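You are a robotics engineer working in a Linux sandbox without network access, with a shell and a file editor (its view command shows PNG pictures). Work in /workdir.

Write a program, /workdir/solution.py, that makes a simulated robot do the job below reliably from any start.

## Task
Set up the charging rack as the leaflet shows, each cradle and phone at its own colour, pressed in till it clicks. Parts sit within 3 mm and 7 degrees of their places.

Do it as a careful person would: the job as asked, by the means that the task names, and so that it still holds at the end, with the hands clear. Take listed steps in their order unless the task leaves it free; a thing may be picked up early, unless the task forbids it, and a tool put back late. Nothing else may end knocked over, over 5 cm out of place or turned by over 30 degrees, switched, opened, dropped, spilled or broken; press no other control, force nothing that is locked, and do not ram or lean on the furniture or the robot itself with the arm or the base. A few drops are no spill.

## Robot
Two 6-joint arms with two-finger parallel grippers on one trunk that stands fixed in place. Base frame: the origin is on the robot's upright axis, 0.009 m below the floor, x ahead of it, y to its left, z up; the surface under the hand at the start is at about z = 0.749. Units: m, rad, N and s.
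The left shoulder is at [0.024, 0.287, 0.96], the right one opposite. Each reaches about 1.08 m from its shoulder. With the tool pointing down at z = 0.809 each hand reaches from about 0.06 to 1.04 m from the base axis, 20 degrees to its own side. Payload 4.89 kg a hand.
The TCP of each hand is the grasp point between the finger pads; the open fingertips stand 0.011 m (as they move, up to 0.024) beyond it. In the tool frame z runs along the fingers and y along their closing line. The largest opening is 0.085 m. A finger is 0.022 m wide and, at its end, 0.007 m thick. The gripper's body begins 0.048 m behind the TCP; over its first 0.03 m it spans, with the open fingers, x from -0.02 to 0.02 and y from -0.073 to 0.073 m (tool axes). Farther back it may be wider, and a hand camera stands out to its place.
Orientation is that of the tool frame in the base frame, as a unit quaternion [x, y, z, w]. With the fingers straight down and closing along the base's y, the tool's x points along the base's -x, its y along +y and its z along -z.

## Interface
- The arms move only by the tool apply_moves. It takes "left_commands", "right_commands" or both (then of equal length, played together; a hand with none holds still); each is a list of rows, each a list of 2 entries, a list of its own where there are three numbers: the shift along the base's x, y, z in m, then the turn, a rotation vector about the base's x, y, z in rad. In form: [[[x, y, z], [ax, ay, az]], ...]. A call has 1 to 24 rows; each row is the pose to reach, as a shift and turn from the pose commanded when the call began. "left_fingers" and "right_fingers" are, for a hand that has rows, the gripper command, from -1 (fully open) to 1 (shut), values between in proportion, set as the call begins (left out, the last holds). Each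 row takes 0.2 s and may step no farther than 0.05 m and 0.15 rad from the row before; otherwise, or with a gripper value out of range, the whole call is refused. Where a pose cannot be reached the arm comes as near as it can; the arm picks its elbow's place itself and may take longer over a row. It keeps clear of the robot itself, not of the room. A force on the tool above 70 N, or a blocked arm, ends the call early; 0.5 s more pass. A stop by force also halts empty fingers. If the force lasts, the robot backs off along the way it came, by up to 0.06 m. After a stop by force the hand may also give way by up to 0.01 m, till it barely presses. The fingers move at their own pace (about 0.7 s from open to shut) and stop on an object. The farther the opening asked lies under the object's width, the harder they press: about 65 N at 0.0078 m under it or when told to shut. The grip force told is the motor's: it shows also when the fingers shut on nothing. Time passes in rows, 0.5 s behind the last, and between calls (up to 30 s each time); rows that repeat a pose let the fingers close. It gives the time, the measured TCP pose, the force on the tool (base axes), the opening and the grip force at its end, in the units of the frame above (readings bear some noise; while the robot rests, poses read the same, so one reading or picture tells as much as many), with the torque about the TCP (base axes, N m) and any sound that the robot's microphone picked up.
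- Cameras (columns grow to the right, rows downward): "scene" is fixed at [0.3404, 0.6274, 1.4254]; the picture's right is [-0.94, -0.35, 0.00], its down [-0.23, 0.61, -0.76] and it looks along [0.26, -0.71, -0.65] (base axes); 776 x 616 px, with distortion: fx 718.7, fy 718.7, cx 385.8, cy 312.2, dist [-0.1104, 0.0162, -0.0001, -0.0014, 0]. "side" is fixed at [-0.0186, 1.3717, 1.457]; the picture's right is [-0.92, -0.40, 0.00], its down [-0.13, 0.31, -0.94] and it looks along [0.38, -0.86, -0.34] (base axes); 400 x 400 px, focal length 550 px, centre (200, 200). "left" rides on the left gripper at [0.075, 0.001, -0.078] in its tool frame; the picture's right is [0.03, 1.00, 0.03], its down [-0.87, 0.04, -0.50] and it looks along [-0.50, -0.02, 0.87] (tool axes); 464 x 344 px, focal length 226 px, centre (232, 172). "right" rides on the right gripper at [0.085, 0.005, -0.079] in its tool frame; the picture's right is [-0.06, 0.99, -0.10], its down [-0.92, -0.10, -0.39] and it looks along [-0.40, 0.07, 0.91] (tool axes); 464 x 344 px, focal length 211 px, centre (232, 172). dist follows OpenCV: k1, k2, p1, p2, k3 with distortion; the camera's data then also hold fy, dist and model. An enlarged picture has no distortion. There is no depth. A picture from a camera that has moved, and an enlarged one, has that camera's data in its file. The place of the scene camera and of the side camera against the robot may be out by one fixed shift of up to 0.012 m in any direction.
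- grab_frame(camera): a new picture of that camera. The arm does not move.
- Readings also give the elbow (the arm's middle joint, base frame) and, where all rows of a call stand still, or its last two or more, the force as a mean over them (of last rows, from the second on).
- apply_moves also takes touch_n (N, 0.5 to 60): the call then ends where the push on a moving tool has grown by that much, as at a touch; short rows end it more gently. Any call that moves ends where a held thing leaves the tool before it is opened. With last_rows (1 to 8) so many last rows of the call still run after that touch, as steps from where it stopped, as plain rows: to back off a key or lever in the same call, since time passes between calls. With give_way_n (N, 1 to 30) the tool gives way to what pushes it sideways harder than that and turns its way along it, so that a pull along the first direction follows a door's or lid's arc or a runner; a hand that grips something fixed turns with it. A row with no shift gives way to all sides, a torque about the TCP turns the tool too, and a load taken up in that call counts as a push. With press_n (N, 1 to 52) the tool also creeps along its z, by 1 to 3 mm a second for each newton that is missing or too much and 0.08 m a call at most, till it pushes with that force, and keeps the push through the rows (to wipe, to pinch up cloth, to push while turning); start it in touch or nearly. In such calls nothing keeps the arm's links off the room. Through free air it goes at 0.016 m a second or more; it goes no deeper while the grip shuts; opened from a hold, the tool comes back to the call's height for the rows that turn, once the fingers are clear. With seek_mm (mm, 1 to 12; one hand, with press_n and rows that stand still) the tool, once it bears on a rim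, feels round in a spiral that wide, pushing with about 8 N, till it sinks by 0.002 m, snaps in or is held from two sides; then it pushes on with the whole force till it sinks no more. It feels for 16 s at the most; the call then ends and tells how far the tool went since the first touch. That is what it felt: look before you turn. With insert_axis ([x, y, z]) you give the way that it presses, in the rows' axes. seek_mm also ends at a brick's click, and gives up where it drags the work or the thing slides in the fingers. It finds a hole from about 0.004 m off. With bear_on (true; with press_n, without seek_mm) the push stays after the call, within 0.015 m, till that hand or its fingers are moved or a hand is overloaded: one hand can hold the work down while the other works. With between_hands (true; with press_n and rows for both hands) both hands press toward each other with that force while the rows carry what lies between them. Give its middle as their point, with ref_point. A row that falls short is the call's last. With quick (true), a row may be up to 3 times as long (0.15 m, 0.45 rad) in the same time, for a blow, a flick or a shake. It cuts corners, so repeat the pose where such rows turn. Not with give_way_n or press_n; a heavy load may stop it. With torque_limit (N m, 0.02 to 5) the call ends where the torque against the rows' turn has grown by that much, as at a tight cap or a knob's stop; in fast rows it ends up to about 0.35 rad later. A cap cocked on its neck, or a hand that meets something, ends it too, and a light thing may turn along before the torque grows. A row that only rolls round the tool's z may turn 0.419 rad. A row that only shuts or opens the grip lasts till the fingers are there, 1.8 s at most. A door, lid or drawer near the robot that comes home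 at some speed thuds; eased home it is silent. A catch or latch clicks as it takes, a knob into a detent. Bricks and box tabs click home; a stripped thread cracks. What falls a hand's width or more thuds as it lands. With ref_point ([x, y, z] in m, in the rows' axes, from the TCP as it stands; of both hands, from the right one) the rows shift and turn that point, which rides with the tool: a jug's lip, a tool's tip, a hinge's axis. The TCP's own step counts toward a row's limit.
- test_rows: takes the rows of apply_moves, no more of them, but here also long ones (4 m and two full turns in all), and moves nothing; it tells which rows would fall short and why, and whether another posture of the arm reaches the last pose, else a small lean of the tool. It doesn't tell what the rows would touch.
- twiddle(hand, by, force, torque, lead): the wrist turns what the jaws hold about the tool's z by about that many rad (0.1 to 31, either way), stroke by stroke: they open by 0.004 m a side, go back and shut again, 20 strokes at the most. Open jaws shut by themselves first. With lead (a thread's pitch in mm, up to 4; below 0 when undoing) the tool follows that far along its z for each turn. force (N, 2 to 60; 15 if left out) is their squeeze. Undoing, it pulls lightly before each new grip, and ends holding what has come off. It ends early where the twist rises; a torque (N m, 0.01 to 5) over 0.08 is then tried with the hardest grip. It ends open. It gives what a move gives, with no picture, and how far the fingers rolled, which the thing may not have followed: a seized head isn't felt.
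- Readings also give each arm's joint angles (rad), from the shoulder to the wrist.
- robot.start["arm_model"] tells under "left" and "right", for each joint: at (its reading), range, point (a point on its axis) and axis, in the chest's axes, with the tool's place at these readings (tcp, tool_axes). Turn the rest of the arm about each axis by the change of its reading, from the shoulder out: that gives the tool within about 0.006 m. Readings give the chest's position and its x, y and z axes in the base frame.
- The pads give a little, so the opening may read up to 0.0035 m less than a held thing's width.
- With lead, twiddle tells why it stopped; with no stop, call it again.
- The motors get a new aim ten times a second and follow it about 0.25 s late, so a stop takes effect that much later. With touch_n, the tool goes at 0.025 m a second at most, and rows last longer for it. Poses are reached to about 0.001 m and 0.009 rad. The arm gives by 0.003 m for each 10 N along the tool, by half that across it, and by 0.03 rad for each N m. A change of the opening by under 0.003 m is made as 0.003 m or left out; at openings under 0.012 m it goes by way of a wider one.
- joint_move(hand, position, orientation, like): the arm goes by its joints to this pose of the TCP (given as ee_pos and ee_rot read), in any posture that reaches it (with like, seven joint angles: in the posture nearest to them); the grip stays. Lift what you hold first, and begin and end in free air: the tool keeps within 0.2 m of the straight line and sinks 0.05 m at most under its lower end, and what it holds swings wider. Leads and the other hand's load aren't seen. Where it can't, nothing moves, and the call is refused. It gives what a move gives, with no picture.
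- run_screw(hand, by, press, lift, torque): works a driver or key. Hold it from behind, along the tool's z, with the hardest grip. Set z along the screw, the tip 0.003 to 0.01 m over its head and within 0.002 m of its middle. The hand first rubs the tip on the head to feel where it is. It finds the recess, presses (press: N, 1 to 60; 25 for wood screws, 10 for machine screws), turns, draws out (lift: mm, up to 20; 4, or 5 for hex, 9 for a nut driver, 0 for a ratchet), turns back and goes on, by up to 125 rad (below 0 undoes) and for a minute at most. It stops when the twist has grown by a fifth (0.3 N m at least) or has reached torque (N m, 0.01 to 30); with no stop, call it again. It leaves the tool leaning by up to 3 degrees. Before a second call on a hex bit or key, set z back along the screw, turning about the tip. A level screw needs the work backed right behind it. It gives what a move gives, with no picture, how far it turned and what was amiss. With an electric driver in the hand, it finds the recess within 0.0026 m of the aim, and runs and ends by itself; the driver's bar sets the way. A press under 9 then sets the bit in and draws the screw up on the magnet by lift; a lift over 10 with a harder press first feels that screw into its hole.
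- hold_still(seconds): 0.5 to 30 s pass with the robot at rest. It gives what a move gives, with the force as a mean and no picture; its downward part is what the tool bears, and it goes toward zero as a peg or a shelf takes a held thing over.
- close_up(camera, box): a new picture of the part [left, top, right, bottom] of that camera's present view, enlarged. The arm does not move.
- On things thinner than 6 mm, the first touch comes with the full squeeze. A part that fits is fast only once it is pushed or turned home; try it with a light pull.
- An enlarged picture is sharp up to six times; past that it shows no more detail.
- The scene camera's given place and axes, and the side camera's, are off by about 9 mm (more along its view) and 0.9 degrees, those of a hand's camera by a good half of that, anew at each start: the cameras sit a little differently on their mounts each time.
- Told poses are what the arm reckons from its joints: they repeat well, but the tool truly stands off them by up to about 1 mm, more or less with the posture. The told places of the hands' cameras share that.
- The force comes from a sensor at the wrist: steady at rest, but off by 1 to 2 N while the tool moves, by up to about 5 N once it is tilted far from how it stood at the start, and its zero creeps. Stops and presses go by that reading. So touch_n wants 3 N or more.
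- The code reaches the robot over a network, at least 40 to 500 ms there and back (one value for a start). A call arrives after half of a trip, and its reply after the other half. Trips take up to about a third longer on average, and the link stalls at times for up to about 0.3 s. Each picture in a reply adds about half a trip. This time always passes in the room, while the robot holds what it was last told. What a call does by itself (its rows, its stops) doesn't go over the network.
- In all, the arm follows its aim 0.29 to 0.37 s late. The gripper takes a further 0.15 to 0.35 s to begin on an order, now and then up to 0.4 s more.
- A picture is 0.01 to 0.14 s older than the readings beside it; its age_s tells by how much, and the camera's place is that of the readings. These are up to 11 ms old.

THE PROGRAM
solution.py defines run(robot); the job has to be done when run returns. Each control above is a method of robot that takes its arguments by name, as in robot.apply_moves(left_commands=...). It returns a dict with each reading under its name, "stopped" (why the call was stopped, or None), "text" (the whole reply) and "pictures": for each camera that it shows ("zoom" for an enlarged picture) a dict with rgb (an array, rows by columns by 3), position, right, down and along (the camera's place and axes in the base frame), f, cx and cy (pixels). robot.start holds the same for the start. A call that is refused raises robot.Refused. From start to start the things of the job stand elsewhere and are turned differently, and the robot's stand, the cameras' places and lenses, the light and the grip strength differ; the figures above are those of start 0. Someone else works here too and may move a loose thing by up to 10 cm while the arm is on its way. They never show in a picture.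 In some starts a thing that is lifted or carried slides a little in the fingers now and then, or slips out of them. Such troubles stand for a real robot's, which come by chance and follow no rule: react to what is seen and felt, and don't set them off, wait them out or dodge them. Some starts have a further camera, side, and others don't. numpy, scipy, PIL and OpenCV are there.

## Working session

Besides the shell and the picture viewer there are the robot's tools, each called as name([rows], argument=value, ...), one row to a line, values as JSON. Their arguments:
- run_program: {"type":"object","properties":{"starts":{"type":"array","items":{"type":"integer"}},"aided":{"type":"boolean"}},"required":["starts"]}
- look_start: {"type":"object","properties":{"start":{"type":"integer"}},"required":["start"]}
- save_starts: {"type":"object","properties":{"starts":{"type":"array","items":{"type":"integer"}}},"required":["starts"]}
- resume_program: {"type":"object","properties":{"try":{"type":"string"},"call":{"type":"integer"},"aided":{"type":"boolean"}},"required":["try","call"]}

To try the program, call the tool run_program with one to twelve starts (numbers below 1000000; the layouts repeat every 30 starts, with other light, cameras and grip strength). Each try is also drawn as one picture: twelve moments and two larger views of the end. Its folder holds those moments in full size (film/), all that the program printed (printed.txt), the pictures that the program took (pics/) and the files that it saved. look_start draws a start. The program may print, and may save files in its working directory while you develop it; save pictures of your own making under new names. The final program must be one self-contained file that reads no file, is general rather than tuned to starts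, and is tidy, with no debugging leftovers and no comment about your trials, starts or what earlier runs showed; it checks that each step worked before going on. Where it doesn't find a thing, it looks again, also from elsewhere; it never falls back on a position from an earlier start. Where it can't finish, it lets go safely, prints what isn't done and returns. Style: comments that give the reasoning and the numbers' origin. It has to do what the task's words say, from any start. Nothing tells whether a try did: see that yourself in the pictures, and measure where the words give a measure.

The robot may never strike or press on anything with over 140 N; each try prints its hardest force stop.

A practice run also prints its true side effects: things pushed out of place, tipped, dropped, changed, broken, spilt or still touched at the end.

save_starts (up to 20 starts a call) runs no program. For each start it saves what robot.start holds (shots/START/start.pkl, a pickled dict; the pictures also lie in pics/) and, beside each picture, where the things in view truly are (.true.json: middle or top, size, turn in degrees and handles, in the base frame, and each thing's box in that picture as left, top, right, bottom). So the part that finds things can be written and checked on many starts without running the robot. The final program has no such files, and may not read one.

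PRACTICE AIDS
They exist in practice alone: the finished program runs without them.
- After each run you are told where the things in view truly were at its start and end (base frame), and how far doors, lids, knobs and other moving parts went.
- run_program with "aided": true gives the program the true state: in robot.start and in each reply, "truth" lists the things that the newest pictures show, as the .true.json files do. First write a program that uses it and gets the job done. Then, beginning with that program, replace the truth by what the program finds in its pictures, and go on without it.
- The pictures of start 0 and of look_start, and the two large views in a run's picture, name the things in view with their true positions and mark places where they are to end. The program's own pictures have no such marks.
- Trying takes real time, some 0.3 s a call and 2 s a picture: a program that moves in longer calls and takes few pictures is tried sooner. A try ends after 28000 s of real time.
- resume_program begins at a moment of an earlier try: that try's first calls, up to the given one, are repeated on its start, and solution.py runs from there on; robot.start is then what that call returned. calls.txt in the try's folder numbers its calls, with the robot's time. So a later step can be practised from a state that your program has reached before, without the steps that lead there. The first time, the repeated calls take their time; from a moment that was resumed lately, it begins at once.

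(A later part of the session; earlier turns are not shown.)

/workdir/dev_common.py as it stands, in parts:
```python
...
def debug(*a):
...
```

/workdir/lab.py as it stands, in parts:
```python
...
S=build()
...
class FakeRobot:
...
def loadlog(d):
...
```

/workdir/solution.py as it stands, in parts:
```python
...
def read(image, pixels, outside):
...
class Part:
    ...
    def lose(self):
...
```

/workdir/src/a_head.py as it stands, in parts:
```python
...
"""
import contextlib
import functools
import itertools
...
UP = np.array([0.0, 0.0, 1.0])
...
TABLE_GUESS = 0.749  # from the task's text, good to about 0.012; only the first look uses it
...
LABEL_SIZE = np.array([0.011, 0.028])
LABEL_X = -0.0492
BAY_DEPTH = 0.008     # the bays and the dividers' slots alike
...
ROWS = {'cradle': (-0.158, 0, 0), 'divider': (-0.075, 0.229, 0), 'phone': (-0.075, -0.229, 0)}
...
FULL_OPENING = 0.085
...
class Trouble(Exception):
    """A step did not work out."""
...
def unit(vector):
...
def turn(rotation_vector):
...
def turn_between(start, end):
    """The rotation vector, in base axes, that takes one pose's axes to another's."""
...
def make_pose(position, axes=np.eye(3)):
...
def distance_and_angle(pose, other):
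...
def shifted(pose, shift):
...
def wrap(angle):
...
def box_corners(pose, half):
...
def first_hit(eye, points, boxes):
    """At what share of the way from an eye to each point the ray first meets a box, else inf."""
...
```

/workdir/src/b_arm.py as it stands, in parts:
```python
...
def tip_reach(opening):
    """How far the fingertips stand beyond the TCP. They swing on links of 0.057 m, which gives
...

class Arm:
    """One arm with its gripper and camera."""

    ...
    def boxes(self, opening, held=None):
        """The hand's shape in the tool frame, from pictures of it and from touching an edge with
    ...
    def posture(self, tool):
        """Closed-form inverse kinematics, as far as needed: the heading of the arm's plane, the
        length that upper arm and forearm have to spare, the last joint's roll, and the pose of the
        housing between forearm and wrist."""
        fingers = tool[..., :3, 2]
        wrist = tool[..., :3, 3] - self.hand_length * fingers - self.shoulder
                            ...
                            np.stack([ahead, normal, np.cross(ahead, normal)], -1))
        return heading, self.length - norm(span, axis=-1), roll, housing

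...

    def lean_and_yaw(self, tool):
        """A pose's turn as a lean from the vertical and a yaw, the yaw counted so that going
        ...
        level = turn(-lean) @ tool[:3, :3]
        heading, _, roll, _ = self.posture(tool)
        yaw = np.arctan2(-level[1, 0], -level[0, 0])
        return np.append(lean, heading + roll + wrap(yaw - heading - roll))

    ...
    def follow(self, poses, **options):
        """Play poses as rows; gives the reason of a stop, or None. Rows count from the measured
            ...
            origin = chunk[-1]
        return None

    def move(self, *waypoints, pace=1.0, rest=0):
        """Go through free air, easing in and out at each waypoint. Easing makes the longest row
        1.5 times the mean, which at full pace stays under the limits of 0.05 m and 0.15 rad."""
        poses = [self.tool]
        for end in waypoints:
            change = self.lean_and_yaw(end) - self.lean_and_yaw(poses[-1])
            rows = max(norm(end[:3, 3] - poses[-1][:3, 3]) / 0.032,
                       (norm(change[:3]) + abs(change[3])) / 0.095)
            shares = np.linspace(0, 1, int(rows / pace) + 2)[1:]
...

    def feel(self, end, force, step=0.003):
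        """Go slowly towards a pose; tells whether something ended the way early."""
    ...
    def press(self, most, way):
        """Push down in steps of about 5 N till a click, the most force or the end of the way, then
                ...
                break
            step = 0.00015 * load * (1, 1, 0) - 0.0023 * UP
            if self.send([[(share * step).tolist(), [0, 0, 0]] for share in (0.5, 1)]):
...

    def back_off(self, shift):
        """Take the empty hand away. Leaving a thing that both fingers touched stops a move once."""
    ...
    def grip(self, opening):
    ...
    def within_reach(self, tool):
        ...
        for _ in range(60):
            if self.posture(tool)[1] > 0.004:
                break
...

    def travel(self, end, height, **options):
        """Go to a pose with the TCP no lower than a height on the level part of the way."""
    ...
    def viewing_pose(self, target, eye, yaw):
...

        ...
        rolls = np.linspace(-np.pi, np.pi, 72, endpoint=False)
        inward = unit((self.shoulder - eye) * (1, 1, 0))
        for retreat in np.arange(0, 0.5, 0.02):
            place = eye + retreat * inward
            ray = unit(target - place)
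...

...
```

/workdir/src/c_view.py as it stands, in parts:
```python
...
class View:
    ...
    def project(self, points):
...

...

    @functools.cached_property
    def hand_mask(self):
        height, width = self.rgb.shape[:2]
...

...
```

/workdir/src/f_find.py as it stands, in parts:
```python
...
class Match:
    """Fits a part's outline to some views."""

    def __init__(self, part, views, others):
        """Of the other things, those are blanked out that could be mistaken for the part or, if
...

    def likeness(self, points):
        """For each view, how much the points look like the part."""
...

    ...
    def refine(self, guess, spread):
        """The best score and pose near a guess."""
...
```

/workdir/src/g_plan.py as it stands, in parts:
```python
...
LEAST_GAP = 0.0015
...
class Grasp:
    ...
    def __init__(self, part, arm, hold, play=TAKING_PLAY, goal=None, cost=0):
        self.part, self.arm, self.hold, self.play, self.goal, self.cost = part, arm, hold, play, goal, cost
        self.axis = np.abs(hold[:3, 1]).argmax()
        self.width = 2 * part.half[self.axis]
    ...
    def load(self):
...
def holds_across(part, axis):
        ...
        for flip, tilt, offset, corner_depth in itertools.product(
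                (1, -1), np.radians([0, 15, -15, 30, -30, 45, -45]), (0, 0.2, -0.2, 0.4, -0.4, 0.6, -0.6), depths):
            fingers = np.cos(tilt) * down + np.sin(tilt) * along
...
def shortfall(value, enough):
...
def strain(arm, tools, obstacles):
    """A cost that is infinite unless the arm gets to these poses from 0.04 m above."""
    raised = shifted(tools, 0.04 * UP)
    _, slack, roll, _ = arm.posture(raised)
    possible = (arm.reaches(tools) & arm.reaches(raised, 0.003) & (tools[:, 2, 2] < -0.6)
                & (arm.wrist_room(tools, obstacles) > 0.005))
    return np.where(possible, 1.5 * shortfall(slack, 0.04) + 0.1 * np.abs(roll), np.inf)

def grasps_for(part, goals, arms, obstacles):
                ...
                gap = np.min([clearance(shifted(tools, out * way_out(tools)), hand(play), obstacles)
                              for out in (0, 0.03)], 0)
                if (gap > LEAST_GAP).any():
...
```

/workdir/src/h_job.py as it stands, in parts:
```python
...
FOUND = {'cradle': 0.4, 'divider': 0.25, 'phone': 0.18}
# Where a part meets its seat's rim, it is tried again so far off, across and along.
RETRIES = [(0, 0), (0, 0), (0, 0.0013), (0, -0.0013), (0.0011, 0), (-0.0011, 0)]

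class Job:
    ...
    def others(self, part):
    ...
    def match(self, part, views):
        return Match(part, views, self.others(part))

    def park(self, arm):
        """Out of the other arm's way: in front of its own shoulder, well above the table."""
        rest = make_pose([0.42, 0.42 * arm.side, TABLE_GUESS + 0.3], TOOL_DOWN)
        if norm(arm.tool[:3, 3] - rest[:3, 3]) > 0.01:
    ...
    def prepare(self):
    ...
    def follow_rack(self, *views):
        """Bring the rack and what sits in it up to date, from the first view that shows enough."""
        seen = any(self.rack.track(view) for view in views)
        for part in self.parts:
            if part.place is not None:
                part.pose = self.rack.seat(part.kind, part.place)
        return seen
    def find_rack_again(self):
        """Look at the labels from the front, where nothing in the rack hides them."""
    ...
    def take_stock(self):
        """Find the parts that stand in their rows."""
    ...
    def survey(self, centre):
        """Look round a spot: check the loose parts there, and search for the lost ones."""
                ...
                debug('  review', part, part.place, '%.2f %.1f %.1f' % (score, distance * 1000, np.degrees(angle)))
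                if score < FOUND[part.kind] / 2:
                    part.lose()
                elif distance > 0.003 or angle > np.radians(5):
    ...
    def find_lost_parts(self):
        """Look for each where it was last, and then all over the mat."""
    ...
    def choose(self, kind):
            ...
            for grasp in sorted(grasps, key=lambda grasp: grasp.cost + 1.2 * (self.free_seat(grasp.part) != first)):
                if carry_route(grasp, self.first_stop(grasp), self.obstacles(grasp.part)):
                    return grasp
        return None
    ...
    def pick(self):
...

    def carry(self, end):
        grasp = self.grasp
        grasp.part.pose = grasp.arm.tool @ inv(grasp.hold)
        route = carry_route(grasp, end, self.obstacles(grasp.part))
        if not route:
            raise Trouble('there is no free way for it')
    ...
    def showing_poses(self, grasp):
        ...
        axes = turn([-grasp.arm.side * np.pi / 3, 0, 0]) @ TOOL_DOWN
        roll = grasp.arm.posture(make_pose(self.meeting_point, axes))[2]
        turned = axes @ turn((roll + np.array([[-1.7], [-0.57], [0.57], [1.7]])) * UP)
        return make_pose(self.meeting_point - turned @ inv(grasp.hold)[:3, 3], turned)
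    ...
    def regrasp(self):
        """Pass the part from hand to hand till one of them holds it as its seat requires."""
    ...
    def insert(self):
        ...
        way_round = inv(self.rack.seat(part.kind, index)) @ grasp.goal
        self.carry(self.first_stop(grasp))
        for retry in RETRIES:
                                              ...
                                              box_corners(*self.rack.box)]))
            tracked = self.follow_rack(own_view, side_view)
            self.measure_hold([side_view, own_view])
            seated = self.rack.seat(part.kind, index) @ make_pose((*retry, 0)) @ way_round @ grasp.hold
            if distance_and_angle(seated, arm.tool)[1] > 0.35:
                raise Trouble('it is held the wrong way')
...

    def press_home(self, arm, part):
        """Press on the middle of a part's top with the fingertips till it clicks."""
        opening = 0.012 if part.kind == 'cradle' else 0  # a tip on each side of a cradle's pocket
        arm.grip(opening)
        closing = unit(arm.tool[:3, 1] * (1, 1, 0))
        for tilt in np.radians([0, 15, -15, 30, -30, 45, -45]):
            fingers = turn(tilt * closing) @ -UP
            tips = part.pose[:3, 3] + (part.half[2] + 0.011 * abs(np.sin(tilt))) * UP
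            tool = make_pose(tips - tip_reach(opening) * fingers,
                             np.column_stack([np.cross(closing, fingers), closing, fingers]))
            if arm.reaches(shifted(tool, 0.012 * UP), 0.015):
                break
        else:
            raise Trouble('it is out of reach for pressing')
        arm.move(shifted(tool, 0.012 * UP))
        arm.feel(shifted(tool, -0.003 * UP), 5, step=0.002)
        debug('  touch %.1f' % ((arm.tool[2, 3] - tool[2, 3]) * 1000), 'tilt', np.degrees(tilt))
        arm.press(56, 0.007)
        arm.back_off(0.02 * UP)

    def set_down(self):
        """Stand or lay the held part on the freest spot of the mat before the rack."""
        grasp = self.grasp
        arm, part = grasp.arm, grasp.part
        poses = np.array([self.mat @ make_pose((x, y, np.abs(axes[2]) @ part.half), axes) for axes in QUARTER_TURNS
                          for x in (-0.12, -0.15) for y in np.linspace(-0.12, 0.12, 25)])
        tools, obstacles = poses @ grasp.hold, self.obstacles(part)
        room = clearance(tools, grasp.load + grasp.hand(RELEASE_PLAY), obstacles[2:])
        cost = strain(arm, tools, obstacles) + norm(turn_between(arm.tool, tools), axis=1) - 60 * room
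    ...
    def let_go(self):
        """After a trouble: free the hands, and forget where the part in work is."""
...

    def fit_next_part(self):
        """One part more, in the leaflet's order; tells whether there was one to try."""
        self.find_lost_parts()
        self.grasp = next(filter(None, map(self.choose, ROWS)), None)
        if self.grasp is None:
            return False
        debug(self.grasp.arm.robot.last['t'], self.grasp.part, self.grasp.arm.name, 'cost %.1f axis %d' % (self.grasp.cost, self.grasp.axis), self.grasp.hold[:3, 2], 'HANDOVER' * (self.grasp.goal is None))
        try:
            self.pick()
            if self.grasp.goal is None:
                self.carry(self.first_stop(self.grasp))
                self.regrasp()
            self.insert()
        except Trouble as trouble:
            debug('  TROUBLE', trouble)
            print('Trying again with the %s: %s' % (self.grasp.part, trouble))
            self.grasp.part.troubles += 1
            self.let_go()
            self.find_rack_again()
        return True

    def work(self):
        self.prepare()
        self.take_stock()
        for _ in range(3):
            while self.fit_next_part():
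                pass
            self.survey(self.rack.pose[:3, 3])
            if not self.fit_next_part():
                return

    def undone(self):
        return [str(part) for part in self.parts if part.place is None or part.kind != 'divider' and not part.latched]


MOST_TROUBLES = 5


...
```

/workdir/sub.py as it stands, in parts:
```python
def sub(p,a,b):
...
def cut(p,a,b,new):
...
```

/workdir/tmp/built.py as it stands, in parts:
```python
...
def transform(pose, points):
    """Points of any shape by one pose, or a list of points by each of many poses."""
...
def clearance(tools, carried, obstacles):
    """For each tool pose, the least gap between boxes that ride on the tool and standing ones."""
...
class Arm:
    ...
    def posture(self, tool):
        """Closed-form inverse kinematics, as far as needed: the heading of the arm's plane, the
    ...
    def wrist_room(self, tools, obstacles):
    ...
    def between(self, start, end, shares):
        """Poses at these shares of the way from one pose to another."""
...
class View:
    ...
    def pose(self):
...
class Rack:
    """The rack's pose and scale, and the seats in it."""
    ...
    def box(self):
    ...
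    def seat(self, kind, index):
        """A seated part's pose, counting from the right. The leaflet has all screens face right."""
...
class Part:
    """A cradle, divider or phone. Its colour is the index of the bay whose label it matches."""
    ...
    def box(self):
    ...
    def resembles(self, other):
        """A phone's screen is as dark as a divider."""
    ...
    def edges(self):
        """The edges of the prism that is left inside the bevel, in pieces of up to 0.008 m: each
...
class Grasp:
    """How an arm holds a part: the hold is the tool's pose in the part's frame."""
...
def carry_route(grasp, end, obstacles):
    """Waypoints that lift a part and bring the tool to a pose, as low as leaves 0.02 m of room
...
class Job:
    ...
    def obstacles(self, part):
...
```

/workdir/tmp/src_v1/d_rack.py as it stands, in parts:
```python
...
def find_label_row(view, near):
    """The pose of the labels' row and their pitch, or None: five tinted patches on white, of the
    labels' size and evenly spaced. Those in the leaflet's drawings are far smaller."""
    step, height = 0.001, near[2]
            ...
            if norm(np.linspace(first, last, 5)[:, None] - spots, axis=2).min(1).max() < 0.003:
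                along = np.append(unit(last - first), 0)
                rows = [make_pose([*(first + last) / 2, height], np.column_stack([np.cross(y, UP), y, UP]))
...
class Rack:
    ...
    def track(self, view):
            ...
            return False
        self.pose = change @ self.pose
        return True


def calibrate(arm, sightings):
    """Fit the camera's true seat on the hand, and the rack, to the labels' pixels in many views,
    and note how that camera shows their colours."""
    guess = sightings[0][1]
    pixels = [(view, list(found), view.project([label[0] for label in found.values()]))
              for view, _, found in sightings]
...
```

```bash
cd /workdir && cat >> lab.py <<'E'
def state(L,arms,rack,v):
    """a Job as it stood at a logged view"""
    j=S.Job(FakeRobot(L['start'])); j.left,j.right=arms['left'],arms['right']; e=v.extra
    j.mat=rack.pose.copy(); j.rack=S.Rack(np.eye(4),0.048*rack.scale); j.rack.pose=e['rack'].copy()
    j.parts=[S.Part(k,c,rack.scale,p) for k,c,p in e['parts']]
    for p,x in zip(j.parts,e['places']): p.place=x; p.latched=x is not None and p.kind!='divider'
    for a in arms.values(): a.reading=v.reading
    if e['arm']: j.grasp=S.Grasp(j.parts[e['part']],arms[e['arm']],e['hold'])
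    return j
def sheet(ims,n=4,size=(464,344),f='tmp/a.png'):
    ims=[cv2.resize(i,size,interpolation=cv2.INTER_AREA) for i in ims]; ims+=[ims[0]*0]*(-len(ims)%n)
    cv2.imwrite(f,np.vstack([np.hstack(ims[i:i+n]) for i in range(0,len(ims),n)]))
E
cat > t28.py <<'E'
from lab import *
L,arms,views,rack=loadlog('runs/014_start47')
v=[v for v in views if v.tag=='look_again/pick' and v.reading['t']>734][0]
j=state(L,arms,rack,v); g=j.grasp; p=g.part; g.goal=j.goals(p)[0]; I=np.linalg.inv(j.mat)
for q in j.parts[11:]: print(q.place,S.transform(I,q.pose[:3,3]),(I@q.pose)[:2,0])
r=S.carry_route(g,j.first_stop(g),j.obstacles(p))
r=[p.pose@g.hold]+r
for a,b in zip(r,r[1:]):
    leg=g.arm.between(a,b,np.linspace(0,1,30)); print(S.transform(I,b[:3,3]),g.arm.posture(b)[1:3],S.clearance(leg,g.load,j.obstacles(p)).min(),g.arm.wrist_room(leg,j.obstacles(p)).min())
E
python3 t28.py; python3 calls.py runs/014_start47 745 765 | cut -c1-150
```

```text
0 [ 0.001 -0.092  0.086] [ 0. -1.]
None [-0.124 -0.221  0.063] [-0.411  0.911]
None [-0.071 -0.221  0.063] [1.    0.002]
None [ 0.034 -0.221  0.063] [ 0.722 -0.692]
None [-0.019 -0.221  0.064] [ 0.523 -0.852]
[-0.132 -0.225  0.298] (np.float64(0.35466378652988395), np.float64(-2.95239107156765)) 0.001646506658461444 0.05
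[ 0.01  -0.046  0.298] (np.float64(0.04388478908442661), np.float64(-0.3974513028971913)) 0.023363570636903752 0.05
[ 0.01  -0.046  0.178] (np.float64(0.09015373533460502), np.float64(-0.3974513028971913)) 0.016792197861357147 0.05
409 745.5 r 19 [-84.9 -62.3  34.3]  -> [ 623.5 -174.1  972.9] F [ 0.6 -0.9 -0.1] w16.7  
410 750.0 r 19 [-70.4 -51.6 -55. ]  -> [ 553.  -225.9  917.5] F [ 0.  -0.7  0.3] w16.7  
412 751.3 r 1 [ 0.5  1.2 -4.4]  -> [ 553.9 -224.5  913.8] F [ 0.4 -0.8  0.7] w16.7  
413 753.6 r 8 [ -0.4  -0.3 -37.7] {'touch_n': 5} -> [ 553.7 -224.8  875.6] F [ 0.  -0.8  0.9] w16.7  
414 755.4 r 3 [0 0 0] {'right_fingers': 1.0} -> [ 553.6 -224.7  875.5] F [ 0.2 -0.8  0.6] w8.7  
415 756.6 r 21 [  0.    0.  -62.7] {'touch_n': 5} -> [ 553.6 -224.6  875.5] F [ 0.9 -0.7  0.9] w8.7   the force on the tool changed by as much as 
416 758.3 r 3 [0 0 0] {'right_fingers': 0.61} -> [ 553.6 -224.6  875.5] F [ 0.3 -1.1  0.9] w16.7  
417 759.9 r 4 [-0.1  0.5 40. ]  -> [ 552.9 -224.2  915.2] F [ 0.3 -0.8  0.2] w16.7  
418 764.2 r 18 [-63.4 -93.5  94.1]  -> [ 490.1 -318.  1009.6] F [ 0.1 -0.5  0.3] w16.7  
```

```bash
cd /workdir && cp -r src tmp/src_v2 && python3 - <<'E'
from sub import *
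sub('a_head.py','LABEL_X = -0.0492','LABEL_X = -0.0495')
cut('c_view.py','    @functools.cached_property\n    def hand_mask','    @functools.cached_property\n    def balanced','''    def hull_mask(self, points):
        pixels = np.int32(self.project(points).reshape(-1, 2) + 0.5)
        return cv2.fillConvexPoly(np.zeros(self.rgb.shape[:2], np.uint8), cv2.convexHull(pixels), 1) > 0

    def box_mask(self, boxes):
        """The pixels that show any of some boxes, which may reach behind the camera."""
        height, width = self.rgb.shape[:2]
        pixels = np.dstack(np.meshgrid(np.arange(1.5, width, 4), np.arange(1.5, height, 4)))
        rays = np.dstack([(pixels - self.centre) / self.focal, np.ones(pixels.shape[:2])])
        grown = [(pose, half + 0.001) for pose, half in boxes]
        hit = np.isfinite(first_hit(self.pose[:3, 3], transform(self.pose, rays), grown))
        return cv2.resize(np.float32(hit), (width, height)) > 0.3

    @functools.cached_property
    def hand_mask(self):
        return self.box_mask(self.hands)

''')
cut('f_find.py','    def __init__(self, part, views, others)','    def likeness','''    def __init__(self, part, views, others, floor):
        """What could be mistaken for the part is blanked out and, if its pose is roughly known,
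        also what stands before its edges."""
        self.part, self.views, self.images = part, views, []
        marks = np.empty((0, 3)) if part.pose is None else transform(part.pose, part.edges[0])
        for view in views:
            like = view.likeness(part.colour)
            if part.colour is None:
                like[view.box_mask([floor])] = np.nan
            for other in others:
                hidden = marks[first_hit(view.pose[:3, 3], marks, [other.box]) < 1]
                if part.resembles(other) or len(hidden):
                    blank = view.hull_mask(box_corners(other.box[0], other.box[1] + 0.0005))
                    if not part.resembles(other):
                        blank &= view.hull_mask(hidden[:, None] + box_corners(np.eye(4), 0.005))
                    like[blank] = np.nan
            self.images.append(np.dstack([view.balanced, like]).astype(np.float32))

''')
sub('h_job.py','''        return Match(part, views, self.others(part))''','''        """The floor, as dark as a divider, shows past the table's edge 0.275 m before the rack."""
        floor = self.mat @ make_pose((-1.265, 0, -0.01)), np.array([1, 2, 0.005])
        return Match(part, views, self.others(part), floor)''')
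E
cat > t29.py <<'E'
# review scores of every divider seat, with the truth beside it
from lab import *
np.set_printoptions(precision=2,suppress=True,linewidth=250)
def groups(views):
    V=[v for v in views if v.tag=='look_round/survey']
    return [V[i:i+7] for i in range(0,len(V)-6,7)]
def job(d):
    L,arms,views,rack=loadlog(d); out=[]
    for V in groups(views)[:9]:
        j=state(L,arms,rack,V[0])
        if S.distance_and_angle(j.rack.pose,j.mat)[1]>1: j.rack.pose=j.mat.copy()
        j.follow_rack(*V); T=np.array([t['centre'] for v in V for t in v.truth if 'div' in t['name']]+[[0,0,0]])
        for i,p in enumerate(j.parts[5:11]): p.pose=j.rack.seat('divider',i)
        line=''
        for i,p in enumerate(j.parts[5:11]):
            if np.linalg.norm(p.pose[:2,3]-V[0].extra['centre'][:2])<0.14:
                sc,pose=j.match(p,V).refine(p.pose,S.TUMBLED/2); dd,a=S.distance_and_angle(pose,p.pose)
                line+=' %d%s%.2f(%.1f,%.0f)'%(i,'+' if np.linalg.norm(T-p.pose[:3,3],axis=1).min()<0.006 else '-',sc,dd*1000,np.degrees(a))
        if line: out.append('%s %4.0f'%(d[-2:],V[0].reading['t'])+line)
    return out
if __name__=='__main__':
    cv2.setNumThreads(1)
    from multiprocessing import Pool
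    with Pool(2) as P:
        for r in P.imap(job,sorted(glob.glob(sys.argv[1]))): print('\n'.join(r[:3]))
E
export OMP_NUM_THREADS=1; time python3 t29.py 'runs/014*'
```

```text
30  886 0+0.24(1.2,2) 1+0.20(1.3,1) 2+0.13(2.0,4) 3+0.17(0.2,1) 4+0.27(1.7,1) 5+0.24(0.8,2)
30  922 0+0.22(0.5,1) 1+0.22(0.9,1) 2+0.25(2.2,1) 3+0.25(1.4,1) 4+0.18(2.5,4) 5+0.26(1.0,0)
30  983 0+0.26(1.2,1) 1+0.12(0.9,0) 2+0.20(0.8,1) 3+0.28(2.2,1) 4+0.18(2.0,3) 5+0.28(2.4,2)
31  835 0+0.27(0.3,1) 1+0.20(0.7,1) 2+0.15(2.6,4) 3+0.16(2.8,3) 4+0.27(0.6,2) 5+0.26(0.7,1)
31  866 0+0.24(0.3,0) 1+0.22(1.0,1) 2+0.22(1.0,1) 3+0.26(1.5,0) 4+0.16(2.6,4) 5+0.27(0.3,0)
31 1070 1+0.13(1.9,4) 2+0.15(2.0,3) 3+0.19(0.8,1) 4+0.24(0.8,1) 5+0.36(1.9,2)
33 1063 0+0.29(0.8,2) 1+0.21(1.5,1) 2+0.17(3.1,4) 3+0.25(1.0,1) 4+0.25(1.7,1) 5+0.32(1.2,2)
33 1096 2+0.18(2.1,3) 3+0.25(0.9,0) 4+0.26(1.5,0) 5+0.34(0.8,0)
33 1250 5+0.49(0.3,1)
34  985 0+0.29(0.7,1) 1+0.17(0.6,3) 2+0.16(2.5,4) 3+0.16(1.7,3) 4+0.25(1.5,2) 5+0.26(1.2,2)
34 1024 0+0.27(1.0,1) 1+0.17(2.6,3) 2+0.20(0.9,0) 3+0.25(0.7,1) 4+0.27(2.5,2) 5+0.29(2.6,2)
34 1060 0+0.37(0.5,1) 1+0.22(1.5,1) 2+0.21(1.1,0) 3+0.22(1.8,4) 4+0.16(3.3,5)
35  586 5-0.03(3.1,3)
35 1062 0+0.35(0.2,1) 1+0.25(3.8,6) 2+0.21(1.4,1) 3+0.17(2.1,2) 4+0.14(0.6,0) 5+0.31(2.2,2)
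35 1094 0+0.32(0.8,3) 1+0.27(2.1,3) 2+0.24(0.8,2) 3+0.28(1.0,1) 4+0.15(1.0,1) 5+0.33(0.9,1)
38 1057 0+0.27(1.5,2) 1+0.17(3.8,6) 2+0.18(1.7,1) 3+0.16(2.2,4) 4+0.22(1.2,2) 5+0.30(1.9,2)
38 1091 0+0.13(2.1,5) 1+0.16(1.4,3) 2+0.23(1.7,0) 3+0.11(0.9,1) 4+0.19(1.8,5) 5+0.29(1.1,1)
40  264 0-0.05(3.3,4) 1-0.02(1.6,2) 2-0.00(0.2,0) 3-0.04(2.5,2) 4--0.00(0.8,1) 5-0.00(1.2,1)
40 1254 0+0.29(0.6,1) 1+0.22(1.5,2) 2+0.13(1.7,3) 3+0.16(0.4,1) 4+0.23(2.2,3) 5-0.06(4.4,5)
42 1129 0+0.34(1.1,1) 1+0.19(3.6,4) 2+0.21(2.5,2) 3+0.19(0.4,1) 4+0.15(1.0,1) 5+0.28(2.5,2)
42 1174 0+0.34(0.5,0) 1+0.19(1.3,1) 2+0.15(1.9,1) 3+0.26(2.2,1) 4+0.16(2.0,1)
44  981 0+0.33(1.0,1) 1+0.17(2.3,6) 2+0.24(2.4,1) 3+0.20(2.8,2) 4+0.26(0.4,1) 5+0.36(1.5,1)
44 1012 0+0.28(0.7,0) 1+0.18(1.0,1) 2+0.19(1.7,1) 3+0.29(1.5,1) 4+0.16(0.3,2)
45 1034 0+0.27(1.6,3) 1+0.22(0.7,1) 2+0.25(2.3,4) 3+0.17(2.8,2) 4+0.31(1.2,3) 5+0.32(1.7,2)
45 1073 0+0.29(0.6,1) 1+0.23(0.4,1) 2+0.17(1.3,0) 3+0.32(1.4,3) 4+0.21(0.7,1)
45 1137 5+0.34(0.8,2)
47  966 5+0.65(0.5,1)
47 1107 5+0.64(0.6,1)
49  917 0+0.28(0.7,0) 1+0.23(0.8,3) 2+0.16(2.3,4) 3+0.15(3.1,3) 4+0.26(1.1,1) 5+0.28(0.8,1)
49  950 2+0.18(3.2,5) 3+0.27(1.8,1) 4+0.27(0.8,1) 5+0.42(1.6,2)
real	1m15.808s
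user	2m26.779s
sys	0m2.614s
```

```bash
cd /workdir && python3 - <<'E'
from sub import *
# rack orientation
cut('d_rack.py',"                along = np.append(unit(last - first), 0)","    return None\n\n\ndef measure_label","""                left = np.append(unit(last - first), 0) * np.sign(last[1] - first[1])
                axes = np.column_stack([np.cross(left, UP), left, UP])
                return make_pose([*(first + last) / 2, height], axes), pitch
""")
sub('d_rack.py','''    labels' size and evenly spaced. Those in the leaflet's drawings are far smaller."""''','''    labels' size and evenly spaced, along the rack's near edge. The leaflet's are far smaller."""''')
sub('d_rack.py','''        self.pose = change @ self.pose
        return True
''','''        self.pose = change @ self.pose
        return True

    def anchor(self, view):
        """Shift a view so that it agrees on the labels: the two arms differ by up to 0.0015 m."""
        misses = [self.labels[bay] - label[0] for bay, label in self.measure(view).items()]
        if misses:
            view.carry(make_pose(np.mean(misses, 0)))
''')
# posture
sub('a_head.py','import contextlib\n','import collections\nimport contextlib\n')
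sub('b_arm.py','class Arm:','Posture = collections.namedtuple(\'Posture\', \'heading slack roll elbow_out housing\')\n\n\nclass Arm:')
cut('b_arm.py','        """Closed-form inverse','        fingers = tool[..., :3, 2]','''        """Closed-form inverse kinematics, as far as needed: the heading of the arm's plane, the
        length that upper arm and forearm have to spare, the last joint's roll, how far an elbow
        behind the shoulder swings outward, and the pose of the housing before the wrist."""
''')
cut('b_arm.py','        return heading, self.length','    def lean_and_yaw','''        length = norm(span, axis=-1)
        rise = np.arcsin(span[..., 2] / length) + np.arccos(np.minimum(length / self.length, 1))
        elbow_out = self.side * np.sin(heading) * np.minimum(np.cos(rise), 0) * self.length / 2
        return Posture(heading, self.length - length, roll, elbow_out, housing)

    def reaches(self, tool, spare=0.006):
        """With 0.006 m to spare the elbow is still bent by 0.24 rad and follows well. A wall may
        stand within 0.1 m of the shoulder, so the elbow is kept in."""
        _, slack, roll, elbow_out, _ = self.posture(tool)
        return (slack > spare) & (slack < 0.6) & (np.abs(roll) < self.roll_limit - 0.1) & (elbow_out < 0.05)

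    def wrist_room(self, tools, obstacles):
        return clearance(self.posture(tools).housing, [(np.eye(4), np.array([0.055, 0.115, 0.045]))], obstacles)

''')
sub('b_arm.py','''        heading, _, roll, _ = self.posture(tool)
        yaw = np.arctan2(-level[1, 0], -level[0, 0])
        return np.append(lean, heading + roll + wrap(yaw - heading - roll))''','''        posture = self.posture(tool)
        yaw, about = np.arctan2(-level[1, 0], -level[0, 0]), posture.heading + posture.roll
        return np.append(lean, about + wrap(yaw - about))''')
sub('b_arm.py','self.posture(tool)[1] > 0.004','self.posture(tool).slack > 0.004')
sub('g_plan.py','''    _, slack, roll, _ = arm.posture(raised)
''','''    posture = arm.posture(raised)
''')
sub('g_plan.py','shortfall(slack, 0.04) + 0.1 * np.abs(roll)','shortfall(posture.slack, 0.04) + 0.1 * np.abs(posture.roll)')
sub('h_job.py','axes))[2]\n','axes)).roll\n')
sub('b_arm.py','''        inward = unit((self.shoulder - eye) * (1, 1, 0))
        for retreat in np.arange(0, 0.5, 0.02):
            place = eye + retreat * inward''','''        inward = (self.shoulder - eye) * (1, 1, 0)
        for retreat in np.arange(0, 0.5, 0.02):
            place = eye + retreat * unit(inward) * np.sign(norm(inward) - 0.6)''')
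sub('b_arm.py','''            rows = max(norm(end[:3, 3] - poses[-1][:3, 3]) / 0.032,
                       (norm(change[:3]) + abs(change[3])) / 0.095)''','''            shift = end[:3, 3] - poses[-1][:3, 3]
            rows = max(norm(shift) / 0.032, -shift[2] / 0.02, (norm(change[:3]) + abs(change[3])) / 0.095)''')
sub('b_arm.py','''limits of 0.05 m and 0.15 rad."""''','''limits of 0.05 m and 0.15 rad.
        Downward, where things stand, it goes slower."""''')
sub('b_arm.py','step = 0.00015 * load * (1, 1, 0)','step = 0.00015 * (load - load.clip(-1.5, 1.5)) * (1, 1, 0)')
sub('g_plan.py','for out in (0, 0.03)]','for out in (0, 0.025, 0.05, 0.08)]')
sub('g_plan.py','''        self.axis = np.abs(hold''','''        self.route = None
        self.axis = np.abs(hold''')
# job
sub('h_job.py','RETRIES = [(0, 0), (0, 0), (0, 0.0013), (0, -0.0013), (0.0011, 0), (-0.0011, 0)]','''RETRIES = 0.0012 * np.array([(0, 0), (0, 0), (0, 1), (1, 0), (0, -1), (-1, 0), (1, 1), (-1, -1), (1, -1), (-1, 1),
                             (0, 2), (0, -2), (2, 0), (-2, 0)])''')
sub('h_job.py','[0.42, 0.42 * arm.side, TABLE_GUESS + 0.3]','[0.38, 0.33 * arm.side, TABLE_GUESS + 0.3]')
sub('h_job.py','''                if carry_route(grasp, self.first_stop(grasp), self.obstacles(grasp.part)):
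''','''                grasp.route = carry_route(grasp, self.first_stop(grasp), self.obstacles(grasp.part))
                if grasp.route:
''')
sub('h_job.py','''    def carry(self, end):
        grasp = self.grasp
        grasp.part.pose = grasp.arm.tool @ inv(grasp.hold)
        route = carry_route(grasp, end, self.obstacles(grasp.part))
''','''    def carry(self, end, planned=None):
        grasp = self.grasp
        grasp.part.pose = grasp.arm.tool @ inv(grasp.hold)
        route = carry_route(grasp, end, self.obstacles(grasp.part)) or planned
''')
sub('h_job.py','self.carry(self.first_stop(grasp))','self.carry(self.first_stop(grasp), grasp.route)')
sub('h_job.py','''            tracked = self.follow_rack(own_view, side_view)
''','''            tracked = self.follow_rack(own_view, side_view)
            for view in (own_view, side_view):
                self.rack.anchor(view)
''')
cut('h_job.py',"                if score < FOUND[part.kind] / 2:\n                    part.lose()","        for part in self.parts:\n            if part.pose is None:\n                match",'''                # Between the phones, only a strip of a seated divider shows.
                if score < FOUND[part.kind] / (2 if part.place is None else 3.5):
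                    part.lose()
                elif score > FOUND[part.kind] * 1.3 and (distance > 0.003 or angle > 0.1):
                    part.pose, part.place = pose, None
''')
cut('h_job.py','    def press_home','    def set_down','''    def press_home(self, arm, part):
        """Press on the middle of a part's top with the fingertips till it clicks. That takes up to
        49 N. Where the hand has to lean, it is the tips' lower corner that goes in the middle."""
        opening = 0.012 if part.kind == 'cradle' else 0  # a tip on each side of a cradle's pocket
        top, obstacles, tools = transform(part.pose, part.half * UP), self.obstacles(part), []
        for closing, tilt in itertools.product((part.pose[:3, 0], -part.pose[:3, 0]), TILTS):
            fingers = turn(tilt * closing) @ -UP
            across = np.cross(closing, fingers)
            tools.append(make_pose(top - tip_reach(opening) * fingers + 0.011 * np.sign(across[2].round(3)) * across,
                                   np.column_stack([across, closing, fingers])))
        tools = np.array(tools)
        cost = strain(arm, tools, obstacles) + 8 * tools[:, 2, 2] + 0.2 * norm(turn_between(arm.tool, tools), axis=1)
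        cost[clearance(tools, arm.boxes(opening), obstacles) < LEAST_GAP] = np.inf
        if np.isinf(cost).all():
            raise Trouble('it is out of reach for pressing')
        tool = tools[cost.argmin()]
        arm.grip(opening)
        for force in (56, 60, 60):
            swings = distance_and_angle(tool, arm.tool)[1] > 0.6
            arm.travel(shifted(tool, 0.012 * UP), self.safe_height if swings else 0)
            arm.feel(shifted(tool, -0.003 * UP), 5, step=0.002)
            debug('  touch %.1f' % ((arm.tool[2, 3] - tool[2, 3]) * 1000), 'tilt', tool[2, 2])
            arm.press(force, 0.007)
            arm.back_off(0.02 * UP)
            if arm.clicked:
                return

''')
sub('g_plan.py','(1, -1), np.radians([0, 15, -15, 30, -30, 45, -45]),','(1, -1), TILTS,')
sub('g_plan.py','HOVER = ','TILTS = np.radians([0, 15, -15, 30, -30, 45, -45])  # of the hand, about its closing line\nHOVER = ')
cut('h_job.py','    def fit_next_part','    def undone','''    def fit_next_part(self):
        """One part more, in the leaflet's order; tells whether there was one to fit."""
        if self.grasp is not None:
            self.let_go()
            self.grasp = None
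            self.find_rack_again()
        self.find_lost_parts()
        self.grasp = next(filter(None, map(self.choose, ROWS)), None)
        if self.grasp is None:
            return False
        debug(self.grasp.arm.robot.last['t'], self.grasp.part, self.grasp.arm.name, 'cost %.1f axis %d' % (self.grasp.cost, self.grasp.axis), self.grasp.hold[:3, 2], 'HANDOVER' * (self.grasp.goal is None))
        self.pick()
        if self.grasp.goal is None:
            self.carry(self.first_stop(self.grasp), self.grasp.route)
            self.regrasp()
        self.insert()
        kind, self.grasp = self.grasp.part.kind, None
        # Dividers don't click, so they are checked by eye: when all are in, and again at the end.
        if kind != 'cradle' and all(part.place is not None for part in self.parts if part.kind == kind):
            self.survey(self.rack.pose[:3, 3])
        return True

    def work(self):
        self.prepare()
        self.take_stock()
        for _ in range(4 * MOST_TROUBLES):
            try:
                while self.fit_next_part():
                    pass
                return
            except Trouble as trouble:
                debug('  TROUBLE', trouble)
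                if self.grasp is not None:
                    self.grasp.part.troubles += 1
        raise Trouble('too much went wrong')

''')
E
cat > dev_drop.py <<'E'
_run = run
class Dropper(Job):
    """opens the fingers at a random moment early in some carries"""
    def __init__(self, robot):
        super().__init__(robot)
        self.rng = np.random.default_rng(int(abs(robot.start['pictures']['left']['position'][0]) * 1e6) + SEED)
        self.todo = {k: int(self.rng.integers(6 if k == 'divider' else 5)) for k in KINDS}
    def carry(self, end, planned=None):
        g = self.grasp; arm = g.arm; k = g.part.kind
        if planned and self.todo.get(k) == sum(p.place is not None for p in self.parts if p.kind == k):
            del self.todo[k]; follow = arm.follow
            def cutshort(poses, **o):
                del arm.follow
                first = int(np.argmax(poses[:, 2, 3] > arm.tool[2, 3] + 0.025))
                n = min(first + int(self.rng.integers(0, ROWS_LATER)), len(poses) - 2); debug('  INDUCED', n, len(poses))
                follow(poses[:n + 1]); w = g.width + 0.006
                follow(poses[n + 1:n + 3], **{arm.name + '_fingers': max(-1, 1 - 2 * w / FULL_OPENING)}); arm.grip(w); arm.grip(0)
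                return 'induced: the held thing left the tool'
            arm.follow = cutshort
        super().carry(end, planned)
def run(robot): _run(robot, Dropper)
SEED, KINDS, ROWS_LATER = 0, list(ROWS), 8
E
cat > mk.sh <<'E'
#!/bin/sh
# usage: mk.sh [dev files]  -> solution.py   (without a dev file, the debug lines are left out)
cd /workdir
if [ -n "$1" ]; then cat src/*.py dev_common.py "$@" > solution.py; else cat src/*.py | grep -v '^ *debug(' > solution.py; fi
python3 -c "import ast;ast.parse(open('solution.py').read())"
E
cat > t30.py <<'E'
from lab import *
for d,t in (('30',1520.7),('30',1518.4),('31',1390.1),('31',1388.7)):
    L,arms,views,rack=loadlog('runs/014_start'+d); a=arms['right']; a.reading=[r for n,k,r in L['calls'] if r.get('t')==t and 'right_ee_pos' in r][0]; print(a.posture(a.tool)[:4])
for a in arms.values(): print(a.posture(S.make_pose([0.38,0.33*a.side,1.049],S.TOOL_DOWN))[:4])
E
python3 t30.py; sed -i 's/L\[.start.\])); j.left/L["start"])); j.left/' t17.py; export OMP_NUM_THREADS=1; time python3 t17.py | cut -c1-200
```

```text
(np.float64(0.6713000520414458), np.float64(0.48386404947211364), np.float64(-2.434903879613004), np.float64(0.13172261409156721))
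(np.float64(0.6238324284141454), np.float64(0.4440680174503806), np.float64(-2.4074030599185052), np.float64(0.0975423917177968))
(np.float64(0.5728121863064938), np.float64(0.4985888262349653), np.float64(-2.381385429465089), np.float64(0.11532891707790821))
(np.float64(0.5507830710284185), np.float64(0.4472860230591989), np.float64(-2.369596717822136), np.float64(0.07998634448553534))
(np.float64(0.1413705480994375), np.float64(0.4280282130795275), np.float64(-0.14137054809943747), np.float64(-0.02871498713903021))
(np.float64(-0.14055561656113097), np.float64(0.4279961292234649), np.float64(0.14055561656113097), np.float64(-0.028540732886041646))
start1 22 29 [80, 38, 46] [442, 174, 33] 16 r0:0 r1:1 r2:-0 r3:-0 r4:1 l0:-0 l1:-0 l2:-0 l3:-0 l4e2 l5:-0 r0:0 r1:1 r2:-0 r3:-0 r4:-0 ['BAD 2.1 180   stock cradle for bay 2 from the right 0.82 [-14.8 
start4 23 29 [83, 36, 41] [441, 142, 29] 16 r2:-0 r1:-0 r3:0 r4:0 r0:-0 l0:-0 l1:-0 l2:-0 l3:-0 l4:-0 l5:-0 r3:-0 r4:-0 r2:-0 r1:-0 r0:-0 []
start6 23 28 [77, 36, 46] [443, 148, 44] 16 r0:-0 r1:-0 r2:1 r4:-0 r3:1 l0:-0 l1:-0 l2:-0 l3:-0 l4:-0 l5:-0 r0:0 r1:-0 r2:-0 r3:-0 r4:-0 []
start8 22 26 [80, 43, 50] [434, 149, 30] 16 r0:0 r1:0 r2:-0 r3:-0 r4:-0 l0:-0 l1:-0 l2:-0 l3:-0 l4:1 l5:-0 r0:-0 r1:0 r2:0 r3:0 r4:0 []
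start14 22 22 [81, 41, 45] [450, 170, 30] 16 r0:0 r1:0 r2:1 l3:1 l4:1 l0:1 l1:-0 l2:-0 l3:-0 l4:1 l5:-0 r0:0 r1:1 l2:1 r3:3 r4:4 []
start17 22 27 [82, 41, 34] [438, 222, 30] 16 r2:-0 r1:-0 r0e2 r3:1 r4:-0 l0:-0 l1:-0 l2:-0 l3:-0 l4:-0 l5:-0 r0:0 r1:1 r2:0 r3:0 r4:-0 []
real	2m31.831s
user	4m52.946s
sys	0m1.311s
```

```bash
cd /workdir && ./mk.sh dev_run.py dev_drop.py
```

```text
(no output)
```

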